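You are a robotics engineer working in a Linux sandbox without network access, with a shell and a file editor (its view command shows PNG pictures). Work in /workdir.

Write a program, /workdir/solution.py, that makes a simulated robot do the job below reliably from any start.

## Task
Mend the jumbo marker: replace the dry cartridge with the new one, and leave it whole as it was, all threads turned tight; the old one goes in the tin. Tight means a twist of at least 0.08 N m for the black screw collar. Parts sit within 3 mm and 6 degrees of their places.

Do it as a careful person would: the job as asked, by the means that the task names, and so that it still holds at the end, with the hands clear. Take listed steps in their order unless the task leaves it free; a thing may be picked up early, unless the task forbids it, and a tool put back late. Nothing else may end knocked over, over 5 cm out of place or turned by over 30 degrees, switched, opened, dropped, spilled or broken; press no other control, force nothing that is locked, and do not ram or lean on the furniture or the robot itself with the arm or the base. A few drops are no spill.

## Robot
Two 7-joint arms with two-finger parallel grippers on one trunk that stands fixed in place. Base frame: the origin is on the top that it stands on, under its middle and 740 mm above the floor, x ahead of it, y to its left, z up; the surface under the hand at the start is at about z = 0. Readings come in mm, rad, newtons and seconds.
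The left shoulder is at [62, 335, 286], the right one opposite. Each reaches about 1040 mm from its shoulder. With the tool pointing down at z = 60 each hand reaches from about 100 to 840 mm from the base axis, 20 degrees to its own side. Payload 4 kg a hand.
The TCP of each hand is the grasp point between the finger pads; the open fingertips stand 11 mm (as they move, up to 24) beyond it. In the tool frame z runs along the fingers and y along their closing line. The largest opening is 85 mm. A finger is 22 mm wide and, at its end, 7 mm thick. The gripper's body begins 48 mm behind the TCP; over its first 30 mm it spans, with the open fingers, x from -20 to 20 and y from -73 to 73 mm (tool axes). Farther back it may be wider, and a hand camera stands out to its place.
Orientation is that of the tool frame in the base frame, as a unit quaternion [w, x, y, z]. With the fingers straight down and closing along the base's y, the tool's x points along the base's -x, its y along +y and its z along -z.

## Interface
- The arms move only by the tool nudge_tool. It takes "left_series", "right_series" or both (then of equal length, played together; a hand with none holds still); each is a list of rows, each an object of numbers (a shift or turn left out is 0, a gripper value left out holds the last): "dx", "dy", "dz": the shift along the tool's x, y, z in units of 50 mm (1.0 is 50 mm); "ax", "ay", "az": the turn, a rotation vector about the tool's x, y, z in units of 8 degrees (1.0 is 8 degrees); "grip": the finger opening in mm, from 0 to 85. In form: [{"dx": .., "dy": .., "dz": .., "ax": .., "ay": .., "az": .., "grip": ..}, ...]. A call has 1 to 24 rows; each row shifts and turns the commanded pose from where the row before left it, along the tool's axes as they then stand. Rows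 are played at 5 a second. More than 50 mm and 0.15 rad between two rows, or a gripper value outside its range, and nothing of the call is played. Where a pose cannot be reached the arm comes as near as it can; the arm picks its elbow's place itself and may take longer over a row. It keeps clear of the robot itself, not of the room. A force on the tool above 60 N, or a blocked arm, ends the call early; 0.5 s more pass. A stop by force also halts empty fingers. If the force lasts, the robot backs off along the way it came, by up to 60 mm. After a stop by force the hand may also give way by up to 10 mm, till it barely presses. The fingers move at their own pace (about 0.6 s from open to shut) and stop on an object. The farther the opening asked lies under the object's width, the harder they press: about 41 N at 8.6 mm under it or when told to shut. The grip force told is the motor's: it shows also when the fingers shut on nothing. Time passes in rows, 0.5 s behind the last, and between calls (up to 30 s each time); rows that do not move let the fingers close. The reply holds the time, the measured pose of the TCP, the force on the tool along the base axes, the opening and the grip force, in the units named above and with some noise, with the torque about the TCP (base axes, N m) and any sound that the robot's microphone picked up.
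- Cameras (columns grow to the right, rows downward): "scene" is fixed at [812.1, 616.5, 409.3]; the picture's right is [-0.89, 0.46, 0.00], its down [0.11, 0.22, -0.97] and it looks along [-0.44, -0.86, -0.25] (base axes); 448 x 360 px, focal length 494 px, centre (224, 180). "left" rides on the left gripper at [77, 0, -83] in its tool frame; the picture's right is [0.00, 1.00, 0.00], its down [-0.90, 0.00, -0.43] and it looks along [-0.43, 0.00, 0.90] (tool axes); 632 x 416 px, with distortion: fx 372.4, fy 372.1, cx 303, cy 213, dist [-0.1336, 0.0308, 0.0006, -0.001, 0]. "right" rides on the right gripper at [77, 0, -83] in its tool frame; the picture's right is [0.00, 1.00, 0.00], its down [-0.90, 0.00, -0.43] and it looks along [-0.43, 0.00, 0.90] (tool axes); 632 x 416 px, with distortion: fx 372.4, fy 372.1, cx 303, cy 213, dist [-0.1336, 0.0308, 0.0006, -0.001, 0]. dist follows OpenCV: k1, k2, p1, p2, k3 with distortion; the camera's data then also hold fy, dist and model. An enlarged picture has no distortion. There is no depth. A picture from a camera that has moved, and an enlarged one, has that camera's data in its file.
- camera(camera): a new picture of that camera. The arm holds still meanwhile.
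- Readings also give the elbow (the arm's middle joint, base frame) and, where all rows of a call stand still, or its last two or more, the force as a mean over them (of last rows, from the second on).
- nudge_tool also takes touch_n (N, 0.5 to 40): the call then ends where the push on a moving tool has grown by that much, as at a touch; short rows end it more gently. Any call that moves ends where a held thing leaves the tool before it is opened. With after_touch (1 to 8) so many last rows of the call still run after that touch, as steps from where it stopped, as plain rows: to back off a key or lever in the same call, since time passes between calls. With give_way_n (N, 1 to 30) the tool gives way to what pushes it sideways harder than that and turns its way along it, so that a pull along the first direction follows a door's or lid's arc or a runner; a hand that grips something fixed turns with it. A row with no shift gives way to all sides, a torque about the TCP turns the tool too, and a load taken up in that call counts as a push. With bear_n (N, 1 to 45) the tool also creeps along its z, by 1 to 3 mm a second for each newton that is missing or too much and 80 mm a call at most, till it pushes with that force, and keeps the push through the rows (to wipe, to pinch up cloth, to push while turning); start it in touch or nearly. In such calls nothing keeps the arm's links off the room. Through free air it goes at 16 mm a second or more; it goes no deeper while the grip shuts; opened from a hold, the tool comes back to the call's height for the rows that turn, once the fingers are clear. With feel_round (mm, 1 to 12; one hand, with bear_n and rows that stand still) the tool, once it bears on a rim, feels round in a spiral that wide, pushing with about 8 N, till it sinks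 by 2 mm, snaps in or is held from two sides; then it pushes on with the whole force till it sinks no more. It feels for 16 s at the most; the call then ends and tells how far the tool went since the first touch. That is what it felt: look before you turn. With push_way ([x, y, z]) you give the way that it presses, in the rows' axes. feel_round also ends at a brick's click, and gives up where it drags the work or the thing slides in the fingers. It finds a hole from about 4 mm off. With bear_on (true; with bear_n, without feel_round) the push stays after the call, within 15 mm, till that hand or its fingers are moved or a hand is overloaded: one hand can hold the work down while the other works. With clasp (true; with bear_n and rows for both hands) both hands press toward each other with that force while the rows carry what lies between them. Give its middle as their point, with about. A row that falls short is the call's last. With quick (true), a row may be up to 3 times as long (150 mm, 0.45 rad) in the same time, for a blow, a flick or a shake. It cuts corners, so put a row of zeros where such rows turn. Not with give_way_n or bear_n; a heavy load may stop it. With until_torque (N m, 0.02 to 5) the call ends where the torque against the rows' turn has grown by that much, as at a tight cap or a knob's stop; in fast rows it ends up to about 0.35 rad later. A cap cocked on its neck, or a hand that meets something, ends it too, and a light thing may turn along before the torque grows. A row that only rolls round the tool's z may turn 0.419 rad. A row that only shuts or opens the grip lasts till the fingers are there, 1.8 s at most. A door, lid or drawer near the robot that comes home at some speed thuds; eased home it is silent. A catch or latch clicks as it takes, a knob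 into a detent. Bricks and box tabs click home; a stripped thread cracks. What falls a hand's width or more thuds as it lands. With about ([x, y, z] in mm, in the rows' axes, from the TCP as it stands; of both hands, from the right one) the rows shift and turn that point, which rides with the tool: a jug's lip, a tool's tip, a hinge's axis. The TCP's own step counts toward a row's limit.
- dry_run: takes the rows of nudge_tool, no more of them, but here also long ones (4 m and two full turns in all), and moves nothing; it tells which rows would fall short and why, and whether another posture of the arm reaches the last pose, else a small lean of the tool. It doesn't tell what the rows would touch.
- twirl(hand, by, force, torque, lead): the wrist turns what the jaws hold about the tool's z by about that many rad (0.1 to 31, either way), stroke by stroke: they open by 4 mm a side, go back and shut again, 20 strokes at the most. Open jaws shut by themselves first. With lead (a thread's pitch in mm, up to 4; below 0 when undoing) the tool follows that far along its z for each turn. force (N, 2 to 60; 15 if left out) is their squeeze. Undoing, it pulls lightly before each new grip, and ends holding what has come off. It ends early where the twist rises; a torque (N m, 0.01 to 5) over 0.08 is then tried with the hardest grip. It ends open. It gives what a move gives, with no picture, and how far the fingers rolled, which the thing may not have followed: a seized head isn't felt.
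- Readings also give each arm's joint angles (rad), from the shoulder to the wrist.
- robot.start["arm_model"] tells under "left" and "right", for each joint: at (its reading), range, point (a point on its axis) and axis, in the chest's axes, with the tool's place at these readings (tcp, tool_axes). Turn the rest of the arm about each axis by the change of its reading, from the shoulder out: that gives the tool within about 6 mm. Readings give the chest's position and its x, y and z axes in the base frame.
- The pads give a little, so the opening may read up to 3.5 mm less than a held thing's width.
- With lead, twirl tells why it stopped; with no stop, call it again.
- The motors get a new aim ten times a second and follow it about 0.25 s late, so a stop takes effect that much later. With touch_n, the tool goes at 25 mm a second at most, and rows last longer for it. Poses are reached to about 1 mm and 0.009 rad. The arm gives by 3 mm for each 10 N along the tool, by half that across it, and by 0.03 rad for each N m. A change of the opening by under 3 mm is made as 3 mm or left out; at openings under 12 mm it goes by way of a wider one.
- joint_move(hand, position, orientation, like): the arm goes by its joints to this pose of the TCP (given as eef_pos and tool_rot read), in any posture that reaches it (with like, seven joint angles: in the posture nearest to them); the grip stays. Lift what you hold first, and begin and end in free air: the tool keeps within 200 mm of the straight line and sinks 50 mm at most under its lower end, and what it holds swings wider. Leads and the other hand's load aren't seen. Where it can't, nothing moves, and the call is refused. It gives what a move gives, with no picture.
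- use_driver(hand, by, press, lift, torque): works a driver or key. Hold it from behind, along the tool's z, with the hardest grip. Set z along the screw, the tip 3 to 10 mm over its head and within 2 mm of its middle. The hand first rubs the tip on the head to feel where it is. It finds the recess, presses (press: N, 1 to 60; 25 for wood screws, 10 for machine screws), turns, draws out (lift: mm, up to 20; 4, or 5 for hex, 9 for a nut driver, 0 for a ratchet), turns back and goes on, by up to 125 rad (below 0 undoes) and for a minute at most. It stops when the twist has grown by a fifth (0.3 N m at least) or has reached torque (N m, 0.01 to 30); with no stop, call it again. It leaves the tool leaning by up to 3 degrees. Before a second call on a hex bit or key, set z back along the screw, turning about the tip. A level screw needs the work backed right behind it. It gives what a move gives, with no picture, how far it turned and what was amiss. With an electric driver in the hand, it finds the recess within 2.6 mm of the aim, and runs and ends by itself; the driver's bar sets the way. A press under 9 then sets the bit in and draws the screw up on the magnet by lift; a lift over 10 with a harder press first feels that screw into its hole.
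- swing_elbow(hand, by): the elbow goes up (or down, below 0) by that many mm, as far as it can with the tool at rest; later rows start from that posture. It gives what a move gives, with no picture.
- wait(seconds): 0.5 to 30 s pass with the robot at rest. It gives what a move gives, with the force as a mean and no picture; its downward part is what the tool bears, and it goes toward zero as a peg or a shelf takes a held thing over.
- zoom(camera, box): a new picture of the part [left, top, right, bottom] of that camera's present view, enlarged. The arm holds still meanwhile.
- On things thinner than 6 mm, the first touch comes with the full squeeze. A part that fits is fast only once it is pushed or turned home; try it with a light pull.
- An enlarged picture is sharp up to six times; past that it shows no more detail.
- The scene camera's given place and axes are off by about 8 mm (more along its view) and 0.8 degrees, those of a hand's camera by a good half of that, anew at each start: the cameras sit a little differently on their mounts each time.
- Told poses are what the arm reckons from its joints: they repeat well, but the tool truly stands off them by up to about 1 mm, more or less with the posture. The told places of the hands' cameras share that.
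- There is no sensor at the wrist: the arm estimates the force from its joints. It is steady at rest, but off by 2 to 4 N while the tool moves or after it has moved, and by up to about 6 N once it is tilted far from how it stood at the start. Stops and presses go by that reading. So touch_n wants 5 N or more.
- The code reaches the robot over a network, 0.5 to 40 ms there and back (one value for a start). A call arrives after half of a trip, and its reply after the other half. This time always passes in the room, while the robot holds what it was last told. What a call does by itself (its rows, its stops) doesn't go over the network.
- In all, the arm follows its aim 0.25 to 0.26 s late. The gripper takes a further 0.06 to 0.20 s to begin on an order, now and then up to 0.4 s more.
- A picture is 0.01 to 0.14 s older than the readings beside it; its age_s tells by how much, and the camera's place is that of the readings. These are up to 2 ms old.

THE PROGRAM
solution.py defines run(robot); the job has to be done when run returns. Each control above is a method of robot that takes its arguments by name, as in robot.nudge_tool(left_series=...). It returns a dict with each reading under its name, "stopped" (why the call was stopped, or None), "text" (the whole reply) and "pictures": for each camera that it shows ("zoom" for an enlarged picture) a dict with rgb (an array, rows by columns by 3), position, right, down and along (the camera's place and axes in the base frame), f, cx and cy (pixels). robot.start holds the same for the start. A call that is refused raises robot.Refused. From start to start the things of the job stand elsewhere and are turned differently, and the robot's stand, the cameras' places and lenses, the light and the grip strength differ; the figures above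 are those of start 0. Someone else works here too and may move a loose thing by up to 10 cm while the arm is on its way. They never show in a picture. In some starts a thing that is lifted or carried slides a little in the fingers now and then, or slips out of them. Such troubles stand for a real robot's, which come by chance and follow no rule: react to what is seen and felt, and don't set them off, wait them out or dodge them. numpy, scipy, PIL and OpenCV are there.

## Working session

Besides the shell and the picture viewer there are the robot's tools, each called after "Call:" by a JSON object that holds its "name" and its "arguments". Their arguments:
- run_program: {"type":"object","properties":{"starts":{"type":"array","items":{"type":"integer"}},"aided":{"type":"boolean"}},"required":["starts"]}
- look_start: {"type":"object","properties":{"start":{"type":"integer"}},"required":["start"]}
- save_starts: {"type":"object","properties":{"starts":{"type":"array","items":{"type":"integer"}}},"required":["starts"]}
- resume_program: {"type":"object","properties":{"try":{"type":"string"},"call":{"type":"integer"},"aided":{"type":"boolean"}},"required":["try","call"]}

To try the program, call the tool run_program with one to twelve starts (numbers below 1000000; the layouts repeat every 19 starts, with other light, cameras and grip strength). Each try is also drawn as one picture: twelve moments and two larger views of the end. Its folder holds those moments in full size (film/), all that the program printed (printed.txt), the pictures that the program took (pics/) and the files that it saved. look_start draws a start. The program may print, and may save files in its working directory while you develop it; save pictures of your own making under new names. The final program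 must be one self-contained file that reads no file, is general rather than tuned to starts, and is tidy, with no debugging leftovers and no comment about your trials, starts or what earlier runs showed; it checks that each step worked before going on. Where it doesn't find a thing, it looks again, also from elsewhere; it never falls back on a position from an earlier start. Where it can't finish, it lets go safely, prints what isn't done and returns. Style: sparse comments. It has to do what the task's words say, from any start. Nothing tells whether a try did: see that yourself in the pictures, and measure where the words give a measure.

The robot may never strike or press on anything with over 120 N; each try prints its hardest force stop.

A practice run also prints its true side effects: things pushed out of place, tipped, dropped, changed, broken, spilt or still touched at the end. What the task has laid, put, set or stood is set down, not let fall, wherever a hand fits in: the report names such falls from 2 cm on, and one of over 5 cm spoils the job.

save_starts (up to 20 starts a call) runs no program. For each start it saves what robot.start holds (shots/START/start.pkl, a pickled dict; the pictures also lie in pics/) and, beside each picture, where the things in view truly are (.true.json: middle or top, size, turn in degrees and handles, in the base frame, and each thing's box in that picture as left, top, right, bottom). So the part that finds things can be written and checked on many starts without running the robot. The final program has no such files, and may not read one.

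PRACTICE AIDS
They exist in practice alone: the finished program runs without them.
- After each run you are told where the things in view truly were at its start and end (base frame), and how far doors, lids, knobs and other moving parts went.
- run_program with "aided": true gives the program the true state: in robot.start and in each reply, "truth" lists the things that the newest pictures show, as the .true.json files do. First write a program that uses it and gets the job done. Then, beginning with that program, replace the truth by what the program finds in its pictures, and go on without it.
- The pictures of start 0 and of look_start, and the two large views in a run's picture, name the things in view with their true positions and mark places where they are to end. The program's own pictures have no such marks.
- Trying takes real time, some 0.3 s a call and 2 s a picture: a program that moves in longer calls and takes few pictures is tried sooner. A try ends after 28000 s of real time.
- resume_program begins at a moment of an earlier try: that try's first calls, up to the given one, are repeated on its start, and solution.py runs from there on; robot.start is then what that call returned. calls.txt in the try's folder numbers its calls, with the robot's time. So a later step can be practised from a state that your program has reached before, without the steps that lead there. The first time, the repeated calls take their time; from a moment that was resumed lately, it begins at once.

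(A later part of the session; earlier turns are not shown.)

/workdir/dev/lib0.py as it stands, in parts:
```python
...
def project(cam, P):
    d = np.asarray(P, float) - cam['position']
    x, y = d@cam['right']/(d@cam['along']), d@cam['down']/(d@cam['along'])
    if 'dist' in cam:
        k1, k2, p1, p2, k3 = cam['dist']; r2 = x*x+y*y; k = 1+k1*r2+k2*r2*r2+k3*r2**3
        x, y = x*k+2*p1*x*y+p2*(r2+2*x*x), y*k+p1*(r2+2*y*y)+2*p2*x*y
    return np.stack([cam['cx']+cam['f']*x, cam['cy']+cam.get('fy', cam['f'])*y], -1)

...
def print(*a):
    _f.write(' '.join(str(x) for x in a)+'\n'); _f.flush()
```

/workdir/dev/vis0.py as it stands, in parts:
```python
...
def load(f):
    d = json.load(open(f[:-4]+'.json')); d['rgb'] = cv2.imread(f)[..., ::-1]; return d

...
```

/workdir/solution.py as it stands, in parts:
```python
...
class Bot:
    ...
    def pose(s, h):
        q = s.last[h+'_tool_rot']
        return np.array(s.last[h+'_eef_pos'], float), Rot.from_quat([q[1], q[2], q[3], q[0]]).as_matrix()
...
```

View /workdir/v/m.png

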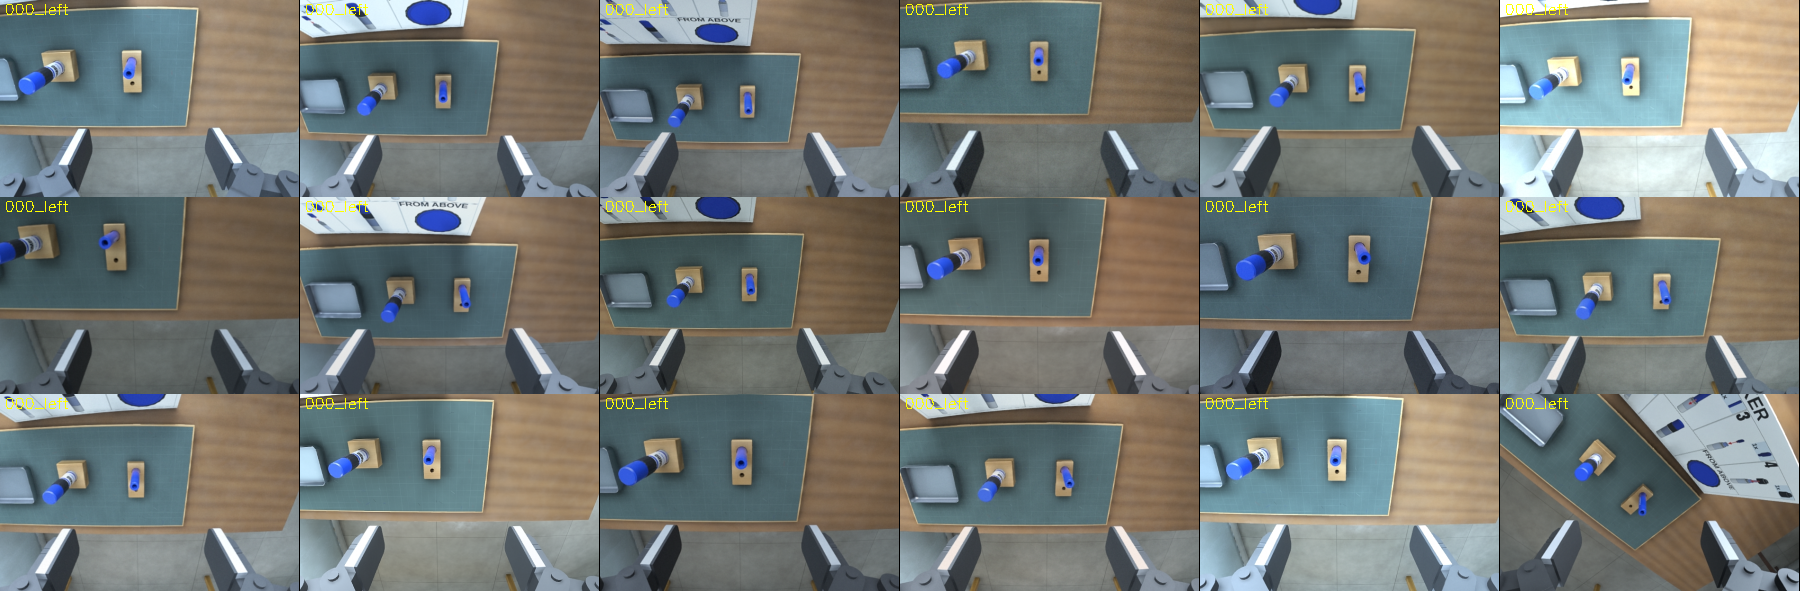

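```bash
cd /workdir; mkdir -p src; cat > src/a_head.py <<'E'
"""Replaces the dry cartridge of a jumbo marker.

The right hand steadies the barrel in its block while the left takes the marker apart and
builds it up again; the right lays the dry cartridge in the tin. Lengths in mm, angles in degrees.
"""
from collections import namedtuple

import cv2
import numpy as np
from scipy.optimize import least_squares
from scipy.spatial.transform import Rotation

UP = np.array([0.0, 0.0, 1.0])
STILL = np.zeros(6)


class Trouble(Exception):
    pass


# ---------------------------------------------------------------- geometry

def heading(az):
    return np.array([np.cos(np.radians(az)), np.sin(np.radians(az)), 0.0])


def azimuth(v):
    return np.degrees(np.arctan2(v[1], v[0]))


def wrap(angle, period=360):
    return (angle + period / 2) % period - period / 2


def at(p, z):
    return np.array([p[0], p[1], z], float)


def frame(az, lean=0.0):
    """Tool axes with the fingers down and the camera behind them; lean tips them toward az."""
    u, s, c = heading(az), np.sin(np.radians(lean)), np.cos(np.radians(lean))
    x, z = -u * c - UP * s, u * s - UP * c
    return np.column_stack([x, np.cross(z, x), z])


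def placed(points, x, y, yaw=0.0):
    return np.asarray(points, float) @ np.array([heading(yaw), heading(yaw + 90), UP]) + [x, y, 0]


def lathe(*profile, n=48):
    a = np.arange(n) * 2 * np.pi / n
    return np.vstack([np.c_[r * np.cos(a), r * np.sin(a), np.full(n, z)] for r, z in profile])


def slab(a, b, low, high, r=2.2):
    corners = np.array([[i * (a - r), j * (b - r), z] for i in (-1, 1) for j in (-1, 1) for z in (low + r, high - r)])
    ways = np.array([w for w in np.ndindex(3, 3, 3) if w != (1, 1, 1)]) - 1.0
    return (corners[:, None] + r * ways / np.linalg.norm(ways, axis=1)[:, None]).reshape(-1, 3)


# A convex shape, the colour that sets it off, and the span of its own z in which its outline shows.
Solid = namedtuple('Solid', 'points colour low high', defaults=(-np.inf, np.inf))

MAT = 9.0
BLOCK = Solid(slab(35.1, 35.1, MAT, 43), 'wood', 20)
STAND = Solid(slab(50.1, 22.2, MAT, 28.8), 'wood', 15)
NIB_HOLE = Solid(lathe((5, 28.8)), 'dark')
SPARE_SPOT, STAND_SPOT, NIB_SPOT = (-6, 170, 0), (20, 170, 0), (46, 170, 0)
CAP_ON = Solid(lathe((15.2, 132), (15.2, 166), (13.2, 168)), 'blue', 134)
SPARE = Solid(lathe((10, 35), (10, 124.5), (9.5, 125)), 'blue', 45)
E
cat > src/b_vision.py <<'E'


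# ---------------------------------------------------------------- vision

class View:
    """A picture; mount is the camera's error, a shift and a turn in its own axes."""

    def __init__(self, picture, mount=STILL):
        self.mount = mount
        self.place = np.array(picture['position'], float)
        self.axes = Rotation.from_matrix([picture[k] for k in ('right', 'down', 'along')]).as_matrix()
        self.focal = np.array([picture['f'], picture.get('fy', picture['f'])])
        self.centre = np.array([picture['cx'], picture['cy']])
        self.dist = picture.get('dist', np.zeros(5))
        self.rgb = picture['rgb'].astype(np.float32)
        r, g, b = self.rgb.transpose(2, 0, 1)
        self.colour = {'blue': b - (r + g) / 2, 'wood': r - b, 'dark': -(r + g + b) / 3, 'light': np.minimum(r, b)}
        r, g, b = cv2.blur(self.rgb, (3, 3)).transpose(2, 0, 1)
        total = r + g + b + 20
        blue = (b - np.maximum(r, g)) / total
        self.kind = {'blue': np.clip(blue / 0.1 - 0.8, 0, 1),
                     'wood': np.clip((r - b) / total / 0.04, 0, 1),
                     'mat': np.clip((g - r) / total / 0.03 - 0.5, 0, 1) * (blue < 0.08)}

    def project(self, points, mount=None):
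        mount = self.mount if mount is None else mount
        turn = Rotation.from_rotvec(np.radians(mount[3:])).as_matrix()
        d = ((points - self.place) @ self.axes.T - mount[:3]) @ turn
        depth = np.maximum(d[..., 2], 1.0)
        x, y = d[..., 0] / depth, d[..., 1] / depth
        k1, k2, p1, p2 = self.dist[:4]
        r2 = np.minimum(x * x + y * y, 2)
        k = 1 + k1 * r2 + k2 * r2 * r2
        bent = [x * k + 2 * p1 * x * y + p2 * (r2 + 2 * x * x), y * k + p1 * (r2 + 2 * y * y) + 2 * p2 * x * y]
        return np.stack(bent, -1) * self.focal + self.centre

    def share(self, kind, points):
        """The share of the points, along their last axis but one, that show this kind of surface."""
        image = self.kind[kind]
        col, row = np.moveaxis(np.rint(self.project(points)).astype(int), -1, 0)
        inside = (col >= 0) & (col < image.shape[1]) & (row >= 0) & (row < image.shape[0])
        return (image[row * inside, col * inside] * inside).mean(-1)

    def outline(self, points, mount, gap=3):
        """Samples of the outline, as weights of pairs of the points, and its outward normals."""
        pixels = self.project(points, mount)
        first = cv2.convexHull(pixels.astype(np.float32), returnPoints=False)[:, 0]
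        second = np.roll(first, -1)
        sides = pixels[second] - pixels[first]
        lengths = np.linalg.norm(sides, axis=1) + 1e-9
        ends = np.r_[0, np.cumsum(lengths)]
        way = np.arange(0, ends[-1], max(gap, ends[-1] / 600))
        k = np.searchsorted(ends, way, 'right') - 1
        part = ((way - ends[k]) / lengths[k])[:, None]
        return first[k], second[k], part, sides[k, ::-1] * [1, -1] / lengths[k, None]

    def edges(self, colour, pixels, normals, reach, least=10):
        """How far out along each normal the colour falls most steeply, whether it does, and whether it is in view."""
        t = np.arange(-reach - 2, reach + 2.01, 0.5)
        grid = (pixels[:, None] + t[None, :, None] * normals[:, None]).astype(np.float32)
        line = cv2.remap(self.colour[colour], grid[..., 0], grid[..., 1], cv2.INTER_LINEAR, borderValue=np.nan)
        fall = sum(line[:, 4 - k:len(t) - 4 - k] - line[:, 4 + k:len(t) - 4 + k] for k in (1, 2, 3, 4)) / 4
        seen = np.isfinite(fall).all(1)
        fall = np.nan_to_num(fall)
        k, n = fall[:, 1:-1].argmax(1) + 1, np.arange(len(pixels))
        a, b, c = fall[n, k - 1], fall[n, k], fall[n, k + 1]
        return t[k + 4] + 0.25 * (a - c) / np.minimum(a - 2 * b + c, -1e-6), seen & (b > least) & (b >= a) & (b >= c), seen


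def between(points, first, second, part):
    return points[first] * (1 - part) + points[second] * part


def fit(views, solids, arrange, guess, spread, reach=10, mount=False):
    """Fits the outlines of solids, whose points arrange(values) places, to the edges in the views.

    With mount, the first six values are the camera's error. Returns the values, and for each solid
    the share of its outline that lies on an edge.
    """
    guess = np.array(guess, float)
    values = guess
    for span in [r for r in (30, 20, 14, 10, 6, 4, 3, 2) if r <= reach]:
        marks, shown = [], np.zeros(len(solids))
        for k, (solid, points) in enumerate(zip(solids, arrange(values))):
            for view in views:
                error = values[:6] if mount else None
                *pair, normals = view.outline(points, error)
                pixels = view.project(between(points, *pair), error)
                offset, found, seen = view.edges(solid.colour, pixels, normals, span)
                height = between(solid.points, *pair)[:, 2]
                seen &= (height >= solid.low) & (height <= solid.high)
                found &= seen
                shown[k] += seen.sum()
                if found.any():
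                    marks.append((view, k, [a[found] for a in pair], normals[found], (pixels + offset[:, None] * normals)[found]))

        def misses(v):
            points = arrange(v)
            return [((view.project(between(points[k], *pair), v[:6] if mount else None) - edge) * normals).sum(1)
                    for view, k, pair, normals, edge in marks]

        values = least_squares(lambda v: np.concatenate(misses(v) + [(v - guess) / spread]), values,
                               loss='cauchy', f_scale=max(0.5, span / 5), max_nfev=8).x
    hits = np.zeros(len(solids))
    for mark, miss in zip(marks, misses(values)):
        hits[mark[1]] += (np.abs(miss) < 1).sum()
    return values, hits / np.maximum(shown, 20)


def spot_board(view):
    """The best guess in one view: a score, the marker's place and the board's yaw."""
    grid = np.stack(np.meshgrid(np.arange(100, 850, 5.0), np.arange(-500, 500, 5.0), [0]), -1).reshape(-1, 1, 3)
    score = view.share('blue', grid + np.outer([140, 150, 160], UP))
    grid, score = grid[score > 0.3], score[score > 0.3]
    score *= view.share('wood', grid + lathe((27, 43), n=12)) * view.share('mat', grid + lathe((75, MAT), n=16))
    yaws = np.arange(-180, 180, 2.0)
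    spare = np.array([placed(np.add(SPARE_SPOT, np.outer(range(50, 121, 14), UP)), 0, 0, yaw) for yaw in yaws])
    stand = np.array([placed(np.add(STAND_SPOT, lathe((17, 28.8), n=8) * [2.4, 1, 1]), 0, 0, yaw) for yaw in yaws])
    best = 0.0, None, None
    for k in np.argsort(-score)[:30]:
        both = score[k] * view.share('blue', grid[k] + spare) * view.share('wood', grid[k] + stand)
        if both.max() > best[0]:
            best = both.max(), grid[k, 0], yaws[both.argmax()]
    return best
E
cat > dev/t_spot.py <<'E'
import sys,pickle,glob,json,time
exec(open('src/a_head.py').read()+open('src/b_vision.py').read())
for s in sorted(int(x.split('/')[-1]) for x in glob.glob('shots/*')):
    d=pickle.load(open(f'shots/{s}/start.pkl','rb')); T=json.load(open(f'shots/{s}/pics/000_scene.true.json'))
    cap=[t for t in T if t['name']=='jumbo marker cap'][0]; o=[]; t0=time.time()
    for c in ('left','right','scene'):
        sc,p,yaw=spot_board(View(d['pictures'][c]))
        o.append(f"{c[0]} {sc:.2f} "+("-"*14 if p is None else f"{p[0]-cap['centre'][0]:4.0f} {p[1]-cap['centre'][1]:4.0f} {wrap(yaw-cap['yaw']+90):4.0f}"))
    print(s,' | '.join(o),d['left_eef_pos'],d['right_eef_pos'])
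E
python3 dev/t_spot.py
```

```text
Traceback (most recent call last):
  File "/workdir/dev/t_spot.py", line 5, in <module>
    cap=[t for t in T if t['name']=='jumbo marker cap'][0]; o=[]; t0=time.time()
                         ~^^^^^^^^
TypeError: string indices must be integers, not 'str'
```

```bash
cd /workdir; sed -i "s/T=json.load(open(f'shots\/{s}\/pics\/000_scene.true.json'))/T=json.load(open(f'shots\/{s}\/pics\/000_scene.true.json'))['things']/" dev/t_spot.py; python3 dev/t_spot.py
```

```text
0 l 0.68    0    0    0 | r 0.70    0  -20   -2 | s 0.29   25   30   56 [335.2, 170.7, 386.5] [412.5, -203.1, 388.6]
1 l 0.68    0    0    4 | r 0.83  -15  -15   -2 | s 0.64   15   10   -2 [352.6, 131.7, 397.1] [328.3, -183.4, 374.3]
2 l 0.67    0   10   -2 | r 0.00 -------------- | s 0.51   -5    5   -4 [435.9, 145.7, 325.7] [479.6, -255.7, 335.4]
3 l 0.68    0    0    4 | r 0.78    0  -10    4 | s 0.62   -5  -10    0 [437.8, 140.6, 330.3] [346.5, -146.2, 395.3]
4 l 0.68  -10   10   -6 | r 0.78  -20  -20    0 | s 0.61   -5  -20    0 [345.2, 149.3, 391.1] [355.6, -121.7, 402.1]
5 l 0.70   15    0    4 | r 0.12  -10  -20   -4 | s 0.73   35  -15    0 [413.5, 201.6, 359.0] [441.0, -128.4, 317.7]
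6 l 0.64    0    0    4 | r 0.23   -5  -20   -2 | s 0.36    5    5    4 [336.6, 167.6, 421.6] [431.6, -159.6, 351.8]
7 l 0.69  -10    0   -4 | r 0.73  -20    5   -6 | s 0.56   15  -15    6 [435.5, 147.4, 323.1] [351.3, -135.0, 394.8]
8 l 0.77   -5    5    2 | r 0.66    0  -25    0 | s 0.33  -25   -5    2 [349.2, 139.4, 420.8] [415.5, -196.7, 380.1]
9 l 0.68   -5    0    2 | r 0.78  -15  -10    0 | s 0.68   20   30   -6 [410.2, 207.9, 358.8] [351.6, -133.7, 396.1]
10 l 0.78    5    0    2 | r 0.76    0  -15    2 | s 0.60  -15    0  -10 [428.7, 166.3, 354.8] [330.1, -180.6, 419.7]
11 l 0.57  -20   -5   -2 | r 0.34    0  -25    0 | s 0.51    5  -10    6 [338.6, 163.2, 411.7] [443.4, -121.6, 322.3]
12 l 0.78  -15   -5   -4 | r 0.00 -------------- | s 0.74   -5   25   -4 [361.4, 106.1, 401.6] [480.9, -252.8, 324.1]
13 l 0.68    5    0    4 | r 0.78   -5  -10    0 | s 0.57   25   45    0 [355.4, 123.6, 367.0] [350.4, -136.8, 405.4]
14 l 0.78    5   -5    4 | r 0.81  -15  -10    0 | s 0.43   20   15   -4 [430.0, 162.3, 355.0] [344.9, -149.9, 386.9]
15 l 0.68   15    0    4 | r 0.00 -------------- | s 0.69   25   15    4 [435.2, 148.4, 360.9] [483.1, -248.8, 330.9]
16 l 0.69    5    0    4 | r 0.78  -10  -10    0 | s 0.70   65   25    2 [435.7, 144.9, 335.0] [337.2, -166.8, 422.0]
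17 l 0.68  -10   11   -3 | r 0.00 -------------- | s 0.67   25  -24    1 [339.3, 161.8, 408.1] [498.9, -335.6, 244.1]
18 l 0.78   -5    5    0 | r 0.36    0   -5   -2 | s 0.68   30   35    0 [362.3, 102.2, 418.3] [382.2, -255.4, 351.4]
19 l 0.68   10    5    4 | r 0.52    5  -20    2 | s 0.26  -10   50   54 [414.1, 200.0, 337.9] [429.3, -164.6, 330.9]
20 l 0.78    5   -5    0 | r 0.00 -------------- | s 0.67    5    0   -2 [336.9, 167.7, 403.7] [477.5, -259.8, 336.7]
21 l 0.62  -10   -5   -4 | r 0.38  -10  -15    2 | s 0.68   10   15    0 [343.6, 155.2, 422.1] [406.5, -215.1, 358.7]
22 l 0.78    5   -5    4 | r 0.73  -15   -5    0 | s 0.59   10    0    6 [424.2, 178.1, 380.7] [349.3, -140.4, 415.9]
23 l 0.68  -10    5    2 | r 0.78  -10  -20    0 | s 0.57  -15   -5   -2 [350.8, 136.3, 400.4] [428.7, -165.7, 361.9]
24 l 0.45    0    5    0 | r 0.83  -10  -15    0 | s 0.76   50   30    0 [383.7, 253.4, 377.2] [353.9, -128.1, 369.1]
25 l 0.49   10   15    4 | r 0.26   -5  -10    2 | s 0.56    0   15    2 [460.5, 288.6, 327.3] [444.2, -115.9, 320.7]
26 l 0.59  -15   -5   -2 | r 0.00 -------------- | s 0.39   10   20   -6 [358.9, 113.6, 405.2] [478.1, -258.6, 321.0]
27 l 0.78    5   -5    2 | r 0.83  -10  -10   -2 | s 0.59    5   -5   -4 [344.9, 149.6, 409.8] [341.0, -158.9, 415.7]
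28 l 0.78    0   -5    2 | r 0.47   -5  -25    2 | s 0.55   15    5   -4 [423.9, 178.2, 357.5] [430.5, -160.9, 324.2]
29 l 0.65    5   -5    6 | r 0.59    0  -15    4 | s 0.66   40   45   -4 [438.4, 136.6, 315.3] [435.8, -147.4, 336.3]
30 l 0.60  -10    0    0 | r 0.23   -5  -15    4 | s 0.40    0   10   -8 [335.2, 170.4, 382.2] [437.1, -140.5, 344.2]
31 l 0.69  -20   -5   -6 | r 0.74  -10  -15   -2 | s 0.71   -5   15   -6 [350.6, 136.1, 394.2] [312.0, -210.4, 409.5]
32 l 0.68    0    0    2 | r 0.14    0  -15    2 | s 0.59  -10   -5   -2 [412.6, 201.2, 381.2] [413.8, -200.7, 329.2]
33 l 0.78    5    0    2 | r 0.41  -15  -20   -4 | s 0.66   15   20   -6 [426.1, 173.0, 318.7] [422.7, -181.4, 343.0]
34 l 0.67    5    0    2 | r 0.78  -20  -15   -2 | s 0.58    0   10   -6 [358.4, 114.9, 393.5] [332.2, -176.3, 422.0]
35 l 0.68    5    0    4 | r 0.72  -20  -10   -2 | s 0.61    0    5   -8 [419.6, 189.2, 354.1] [354.5, -125.2, 379.3]
36 l 0.68  -20   11   -5 | r 0.00 -------------- | s 0.64   60   11   -5 [332.2, 176.9, 418.9] [499.1, -335.2, 244.4]
37 l 0.64   -5    0   -4 | r 0.00 -------------- | s 0.65    0  -15   -6 [370.9, 65.7, 388.8] [475.4, -263.3, 334.5]
55 l 0.67  -10    1   -3 | r 0.00 -------------- | s 0.67   50    6   -1 [403.7, 220.4, 364.8] [499.0, -335.4, 364.5]
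```

```bash
cd /workdir; cat > src/c_motion.py <<'E'


# ---------------------------------------------------------------- motion

class Link:
    """The robot and its newest readings."""

    def __init__(self, robot):
        self.robot, self.state = robot, robot.start

    def call(self, tool, **arguments):
        reply = getattr(self.robot, tool)(**arguments)
        self.state = {**self.state, **reply}
        return reply


class Arm:
    """One hand and its camera. Its orientation is kept as the az and lean of frame()."""

    def __init__(self, link, hand):
        self.link, self.hand, self.az = link, hand, 0.0
        self.mount = np.zeros(6)
        self.sync()

    def read(self, name):
        return np.array(self.link.state[f'{self.hand}_{name}'], float)

    @property
    def position(self):
        return self.read('eef_pos')

    @property
    def axes(self):
        return Rotation.from_quat(np.roll(self.read('tool_rot'), -1)).as_matrix()

    @property
    def width(self):
        return float(self.read('width'))

    def sync(self):
        self.aim = self.axes
        self.az += wrap(azimuth(self.aim[:, 1]) - 90 - self.az)
        self.lean = np.degrees(np.arctan2(self.aim[:, 2] @ heading(self.az), -self.aim[2, 2]))

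    def look(self):
        return View(self.link.call('camera', camera=self.hand)['pictures'][self.hand], self.mount)

    def play(self, rows, **options):
        return self.link.call('nudge_tool', **{f'{self.hand}_series': rows}, **options)

    def grip(self, opening):
        self.play([{'grip': float(opening)}])
        return self.width

    def load(self):
        """Force and torque at rest."""
        self.play([{}] * 4)
        return self.read('force'), self.read('ft_torque')

    def shift(self, by, az=None, lean=None, step=40.0, turn=8.0, grip=None, **options):
        """Moves the commanded pose in a straight line. Tells whether a stop ended the move."""
        start = np.array([self.az, self.lean])
        change = np.array([self.az if az is None else az, self.lean if lean is None else lean]) - start
        count = int(np.ceil(max(1, np.linalg.norm(by) / step, np.linalg.norm(change) / turn)))
        shares = np.linspace(0, 1, count + 1)
        steps = np.diff(np.round(np.outer(shares, by), 1), axis=0)
        for first in range(0, count, 24):
            rows = []
            for k in range(first, min(count, first + 24)):
                angles = start + shares[k + 1] * change
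                axes = frame(*angles)
                twist = np.degrees(Rotation.from_matrix(self.aim.T @ axes).as_rotvec())
                rows.append(dict(zip(('dx', 'dy', 'dz', 'ax', 'ay', 'az'), np.r_[steps[k] @ self.aim / 50, twist / 8].tolist())))
                self.aim, (self.az, self.lean) = axes, angles
            if grip is not None:
                rows[0]['grip'] = float(grip)
            if self.play(rows, **options)['stopped']:
                self.sync()
                return True
        return False

    def go(self, goal, az=None, lean=None, within=2.0, **options):
        """Goes through free air to a pose."""
        az, lean = self.az if az is None else az, self.lean if lean is None else lean
        for _ in range(3):
            stopped = self.shift(goal - self.position, az, lean, **options)
            if np.degrees(Rotation.from_matrix(self.aim.T @ self.axes).magnitude()) > 1.5:
                self.sync()
            elif np.abs(goal - self.position).max() < within:
                return
            if stopped:
                break
        if np.linalg.norm(goal - self.position) > 3:
            raise Trouble(f'the {self.hand} hand did not get to {np.round(goal).tolist()}')

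    def rise(self, height, **options):
        if self.position[2] < height - 2:
            self.go(at(self.position, height), **options)

    def lower(self, height, force=6.0, step=3.0):
        """Feels its way straight down. Tells whether it touched something."""
        return self.shift(UP * (height - self.position[2]), step=step, touch_n=force)

    def swing(self, goal, az, lean, like):
        """Goes to a pose by the joints, in the posture nearest to like."""
        turn = np.roll(Rotation.from_matrix(frame(az, lean)).as_quat(), 1)
        self.link.call('joint_move', hand=self.hand, position=goal.tolist(), orientation=turn.tolist(), like=like)
        self.az = az
        self.sync()
E
cat > src/d_job.py <<'E'


# ---------------------------------------------------------------- the job

TRAVEL = 205.0
HOLD_HEIGHT, HOLD_LEAN = 70.0, -82.0
HOLD_POSTURE = [-0.2, 0.7, 0.0, 1.8, 1.6, -1.0, 0.0]


class Job:
    def __init__(self, robot):
        self.link = Link(robot)
        self.left, self.right = Arm(self.link, 'left'), Arm(self.link, 'right')

    def on_board(self, spot):
        return placed(spot, *self.origin[:2], self.yaw)

    def find_board(self):
        score, self.origin, self.yaw = max((spot_board(View(p)) for p in self.link.state['pictures'].values()), key=lambda g: g[0])
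        self.left.go(self.on_board((0, 70, 330)), 0, 0)
        view = self.left.look()
        score, self.origin, self.yaw = spot_board(view)
        return view

    def survey(self):
        views = [self.find_board()]
        toward = 90 + np.clip((430 - self.origin[0]) * 0.25, 0, 25)
        self.toward, self.front = heading(toward), toward - 90
        solids = [CAP_ON, SPARE, BLOCK, STAND, NIB_HOLE]

        def arrange(v):
            cap, spare, stand = (np.r_[v[k:k + 2], 0] for k in (9, 11, 13))
            spots = [cap, spare + SPARE_SPOT, 0, stand + STAND_SPOT, stand + NIB_SPOT]
            return [placed(solid.points + spot, *v[6:9]) for solid, spot in zip(solids, spots)]

        values = np.r_[STILL, self.origin[:2], self.yaw, np.zeros(6)]
        spread = np.r_[3, 3, 3, 0.3, 0.3, 0.3, 30, 30, 10, [0.3] * 6]
        values, _ = fit(views, solids, arrange, values, spread, 30, mount=True)
        self.origin, self.yaw = at(values[6:], 0), values[8]
        self.right.swing(at(self.origin, 300) - 150 * self.toward, self.front + 270, HOLD_LEAN, HOLD_POSTURE)
        seen_right = [self.right.look()]
        self.right.go(at(self.origin, 110) - 130 * self.toward, grip=50)
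        seen_right.append(self.right.look())
        spread[:6] = 10, 10, 10, 1, 1, 1
        spread[9:] = 1
        for spot, turn in (((0, 60, 250), 60), ((0, 110, 230), 120), ((0, 130, 215), 180), ((0, 20, 215), 180), ((0, 0, 215), 0)):
            self.left.go(self.on_board(spot), self.front + turn)
            views.append(self.left.look())
            values, match = fit(views, solids, arrange, values, spread, 20, mount=True)
            print('survey', values, match)
        self.left.mount[:] = values[:6]
        self.origin, self.yaw = at(values[6:], 0), values[8]
        self.axis = self.on_board(np.r_[values[9:11], 0])
        self.spare = self.on_board(np.r_[values[11:13], 0] + SPARE_SPOT)
        self.nib_hole = self.on_board(np.r_[values[13:15], 0] + NIB_SPOT)
        scene = arrange(values)[:4]
        self.right.go(at(self.origin, 80) - 60 * self.toward)
        seen_right.append(self.right.look())
        for count in (1, 2, 3):
            self.right.mount[:], match = fit(seen_right[:count], solids[:4], lambda v: scene, self.right.mount, spread[:6], 30 if count == 1 else 14, mount=True)
            print('right', self.right.mount, match)

    def hold_barrel(self):
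        reach = frame(self.front + 270, HOLD_LEAN)[:, 2]
        self.right.go(at(self.axis, HOLD_HEIGHT) - 60 * reach, self.front + 270, HOLD_LEAN, grip=50)
        self.right.go(at(self.axis, HOLD_HEIGHT) - 8 * reach, step=15, within=0.4)
        self.right.grip(0)

    def both(self):
        return [self.left.look(), self.right.look()]

    def travel(self, goal, az, height=TRAVEL, **options):
        self.left.rise(height)
        self.left.go(at(goal, height), az, 0, **options)

    def park(self, spot, az, height, opening):
        self.travel(spot, az)
        self.left.go(at(spot, height + 14), step=30, within=0.4)
        self.left.look()
        self.left.lower(height - 4, 5)
        self.left.grip(opening)
        self.left.rise(height + 70)
        self.left.look()

    def fetch(self, spot, az, height, opening, squeeze=0):
        self.travel(spot, az, grip=opening)
        self.left.go(at(spot, max(height + 70, 160)))
        self.left.look()
        self.left.go(at(spot, height), step=25, within=0.4)
        self.left.grip(squeeze)
        self.left.shift(UP * 25, step=6)

    def press(self, top, force):
        self.left.rise(top + 34)
        self.left.grip(0)
        self.left.lower(top + 15, 8)
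        self.left.load()
        self.left.lower(top + 5, force - 8, step=1.5)
        self.left.load()
        self.left.shift(UP * 15, step=5)
        self.left.rise(TRAVEL, grip=45)

    def run(self):
        left, right = self.left, self.right
        self.survey()
        self.hold_barrel()
        self.both()
        cap_spot, collar_spot = self.on_board((70, 80, 0)), self.on_board((125, 140, 0))
        across, behind = self.yaw + 90, self.yaw + 180
        # cap
        left.go(at(self.axis, 160), self.front, grip=50, step=20, within=0.4)
        left.grip(0)
        left.shift(UP * 45, step=3)
        self.both()
        self.park(cap_spot, across, 37, 50)
        # collar
        self.travel(self.axis, self.front - 20)
        self.both()
        left.go(at(self.axis, 125), step=20, within=0.4)
        for stroke in range(4):
            left.grip(0)
            left.shift(UP * 1.7, left.az + 300)
            if stroke < 3:
                left.grip(45)
                left.shift(UP * 0, left.az - 300)
        left.shift(UP * 20, step=3, touch_n=8)
        left.go(at(self.axis, 186), step=10)
        left.go(at(self.axis, 186), self.front + 180)
        self.both()
        self.park(collar_spot, across, 34, 50)
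        # nib
        self.travel(self.axis, self.front, grip=30)
        self.both()
        left.go(at(self.axis, 157), step=20, within=0.4)
        left.grip(10)
        left.shift(UP * 16, step=4)
        self.both()
        self.park(self.nib_hole, behind, 56, 28)
        # dry cartridge
        self.travel(self.axis, self.front, grip=35)
        self.both()
        left.go(at(self.axis, 138), step=20, within=0.4)
        left.grip(0)
        left.shift(UP * 35, step=4)
        left.grip(35)
        self.both()
        left.go(at(self.axis, 142), step=10, within=0.4)
        left.grip(0)
        left.shift(UP * 95, step=6)
        self.both()
        right.grip(50)
        right.go(right.position - 60 * self.toward)
        middle = at(self.axis, left.position[2] - 48)
        right.go(middle - 70 * self.toward, lean=-90)
        right.look()
        right.go(middle - 13 * self.toward, step=15)
        right.grip(0)
        left.grip(45)
        left.shift(UP * 60)
        right.look()
        tin, tin_yaw = self.on_board((30, -210, 0)), self.yaw + 90
        right.go(at(tin, 220), lean=0)
        right.look()
        tin, tin_yaw = dev_tin(self)
        delta = wrap(tin_yaw - self.front - 270, 180)
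        right.go(at(tin, 120), self.front + 270 + delta - np.clip(delta, -25, 25))
        right.look()
        tin, tin_yaw = dev_tin(self)
        right.go(at(tin, 120))
        right.go(at(tin, 55))
        right.look()
        right.lower(30, 5)
        right.grip(35)
        right.rise(170)
        right.look()
        right.go(at(self.axis, 170) - 100 * self.toward, self.front + 270, HOLD_LEAN, grip=50)
        right.look()
        self.hold_barrel()
        self.travel(self.axis, self.front, grip=35)
        self.both()
        # new cartridge
        self.fetch(self.spare, self.front, 117, 35)
        self.travel(self.axis, self.front, 235)
        left.go(at(self.axis, 225), within=0.4)
        self.both()
        left.lower(140, 25, step=4)
        left.grip(35)
        self.press(148, 8.5) if False else None
        left.rise(185)
        left.grip(0)
        left.lower(140, 25, step=2)
        left.load()
        left.shift(UP * 15, step=5)
        left.rise(TRAVEL, grip=45)
        self.both()
        # nib
        self.fetch(self.nib_hole, behind, 57, 28, 10)
        self.travel(self.axis, self.front)
        left.go(at(self.axis, 173), within=0.4)
        self.both()
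        left.lower(152, 5, step=2)
        left.grip(30)
        left.rise(TRAVEL, grip=50)
        self.both()
        # collar
        self.fetch(collar_spot, across, 34, 50)
        self.travel(self.axis, self.front + 180)
        left.go(at(self.axis, 186), within=0.4)
        self.both()
        left.go(at(self.axis, 186), self.front + 280, within=0.4)
        left.lower(124, 5, step=3)
        turned = 0
        while turned < 1500:
            slow = turned >= 800
            stroke = min(left.az - self.front + 20, 60 if slow else 300, 1e9 if slow else 800 - turned)
            before = left.az
            stopped = left.shift(-UP * stroke / 180, left.az - stroke, turn=2.5 if slow else 8, until_torque=0.25)
            turned += before - left.az
            if stopped:
                print('turned', turned, left.load())
                break
            if left.az < self.front - 15:
                left.grip(45)
                left.shift(UP * 0, self.front + 280)
                left.grip(0)
        left.grip(50)
        left.rise(TRAVEL)
        left.go(at(self.axis, TRAVEL), self.front + 180)
        self.both()
        # cap
        self.fetch(cap_spot, across, 37, 50)
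        self.travel(self.axis, self.front)
        left.go(at(self.axis, 188), within=0.4)
        self.both()
        left.lower(173, 6)
        self.both()
        left.lower(150, 20, step=1.5)
        left.load()
        left.grip(50)
        left.rise(TRAVEL)
        self.both()
        left.grip(0)
        left.lower(175, 30, step=1.5)
        left.load()
        left.shift(UP * 15, step=5)
        left.rise(220, grip=45)
        self.both()
        right.grip(50)
        right.go(right.position - 90 * self.toward)
        left.rise(300)
        self.both()


def run(robot):
    Job(robot).run()
E
cat > dev/wrap.py <<'E'


# ================================================================ dev wrapper
import traceback, builtins
np.set_printoptions(precision=2, suppress=True, linewidth=200)
_log = open('log.txt', 'w')
def _w(s):
    _log.write(s + '\n'); _log.flush()
def print(*a):
    _w('      ## ' + ' '.join(str(x) for x in a))
SHORT = {'cartridge': 'NEW', 'dry cartridge': 'DRY', 'felt nib': 'NIB', 'black screw collar': 'COL', 'jumbo marker cap': 'CAP', 'jumbo marker barrel': 'BAR', 'tin': 'TIN', 'refill work board': 'BOARD', 'jumbo marker leaflet': 'LEAF'}
class Logged:
    def __init__(s, robot):
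        s.r = robot; s.Refused = robot.Refused; s.n = 0; s.T = {}; s.start = s.eat(dict(robot.start), 'start')
    def eat(s, rep, line):
        ch = []
        for t in rep.pop('truth', None) or []:
            if 'centre' in t:
                k = SHORT.get(t['name'], t['name']); v = (*[round(x) for x in t['centre']], round(t['yaw']), round(t['tilt']))
                if s.T.get(k) != v: ch.append(f'{k}{v}'.replace(' ', ''))
                s.T[k] = v
        _w(line + ('   {' + ' '.join(ch) + '}' if ch else ''))
        return rep
    def __getattr__(s, name):
        def f(**kw):
            s.n += 1
            try: rep = dict(getattr(s.r, name)(**kw))
            except s.Refused as e:
                _w(f'{s.n} {name} REFUSED {e}'); raise
            h = kw.get('hand') or kw.get('camera') or ('left' if 'left_series' in kw else 'right')
            line = f"{s.n} {name[:3]} {h[0]}"
            if name not in ('camera', 'zoom', 'dry_run'):
                q = rep[h + '_tool_rot']; R = Rotation.from_quat([*q[1:], q[0]]).as_matrix(); az = azimuth(R[:, 1]) - 90
                lean = np.degrees(np.arctan2(R[:, 2] @ heading(az), -R[2, 2]))
                opts = ' '.join(f'{k[:5]}={v}' for k, v in kw.items() if k in ('touch_n', 'until_torque', 'bear_n', 'feel_round'))
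                o = 'right' if h == 'left' else 'left'
                line += f" t{rep['clock']:.0f} {rep[h+'_eef_pos']} az{az:.1f} ln{lean:.1f} F{rep[h+'_force']} Tz{rep[h+'_ft_torque'][2]} w{rep[h+'_width']} g{rep[h+'_grasp_force']:.0f} oz{rep[o+'_eef_pos'][2]} oT{rep[o+'_ft_torque'][2]} {opts}".replace(', ', ',')
                extra = [l for l in rep['text'].split('\n') if l and not l.startswith(('left_', 'right_', 'clock', 'chest', 'left joints allow', 'right joints allow', 'truth', 'Truth'))]
                if extra: line += ' >> ' + ' | '.join(extra)[:170]
            return s.eat(rep, line)
        return f
def dev_tin(job):
    t = job.link.robot.T['TIN']; return np.array([t[0], t[1], 0.]), t[3]
_run = run
def run(robot):
    try: _run(Logged(robot))
    except Exception:
        _w(traceback.format_exc()); builtins.print(traceback.format_exc()[-600:])
E
cat > mk.sh <<'E'
#!/bin/bash
cd /workdir; cat src/*.py > final.py; cat final.py dev/wrap.py "$@" > solution.py; python3 -m py_compile solution.py && wc -l final.py
E
chmod +x mk.sh; ./mk.sh
```

```text
558 final.py
```

Call:
{"name": "run_program", "arguments": {"starts": [1], "aided": true}}

```text
start 1: the program ran to its end; ended at 391 s after 268 calls; force stops 0; side effects: dry cartridge is still touched; picture: runs/017_start1/film.png
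truly, at the start (base frame, mm): cartridge middle [424.0, 170.0, 69.0], turned 90.0 degrees; black screw collar middle [430.0, 0.0, 122.0], turned 90.0 degrees; jumbo marker cap middle [430.0, 0.0, 150.0], turned 90.0 degrees; tin top [460.0, -210.0, 13.0], turned 90.0 degrees; jumbo marker barrel middle [430.0, 0.0, 63.0], turned 90.0 degrees; jumbo marker leaflet middle [184.0, 8.0, 133.0], turned 92.0 degrees; tin middle [460.0, -210.0, 23.0], turned 90.0 degrees; refill work board middle [460.0, 0.0, 22.0], turned 90.0 degrees
truly, at the end (base frame, mm): black screw collar middle [430.0, 0.0, 123.0], turned 120.0 degrees; jumbo marker cap middle [430.0, 0.0, 152.0], turned 90.0 degrees; dry cartridge middle [439.0, -247.0, 23.0], turned 2.0 degrees; tin top [459.0, -225.0, 13.0], turned 92.0 degrees; jumbo marker barrel middle [430.0, 0.0, 63.0], turned 89.0 degrees; refill work board middle [460.0, 0.0, 22.0], turned 90.0 degrees; tin middle [459.0, -225.0, 23.0], turned 92.0 degrees; jumbo marker leaflet middle [184.0, 8.0, 133.0], turned 92.0 degrees
```

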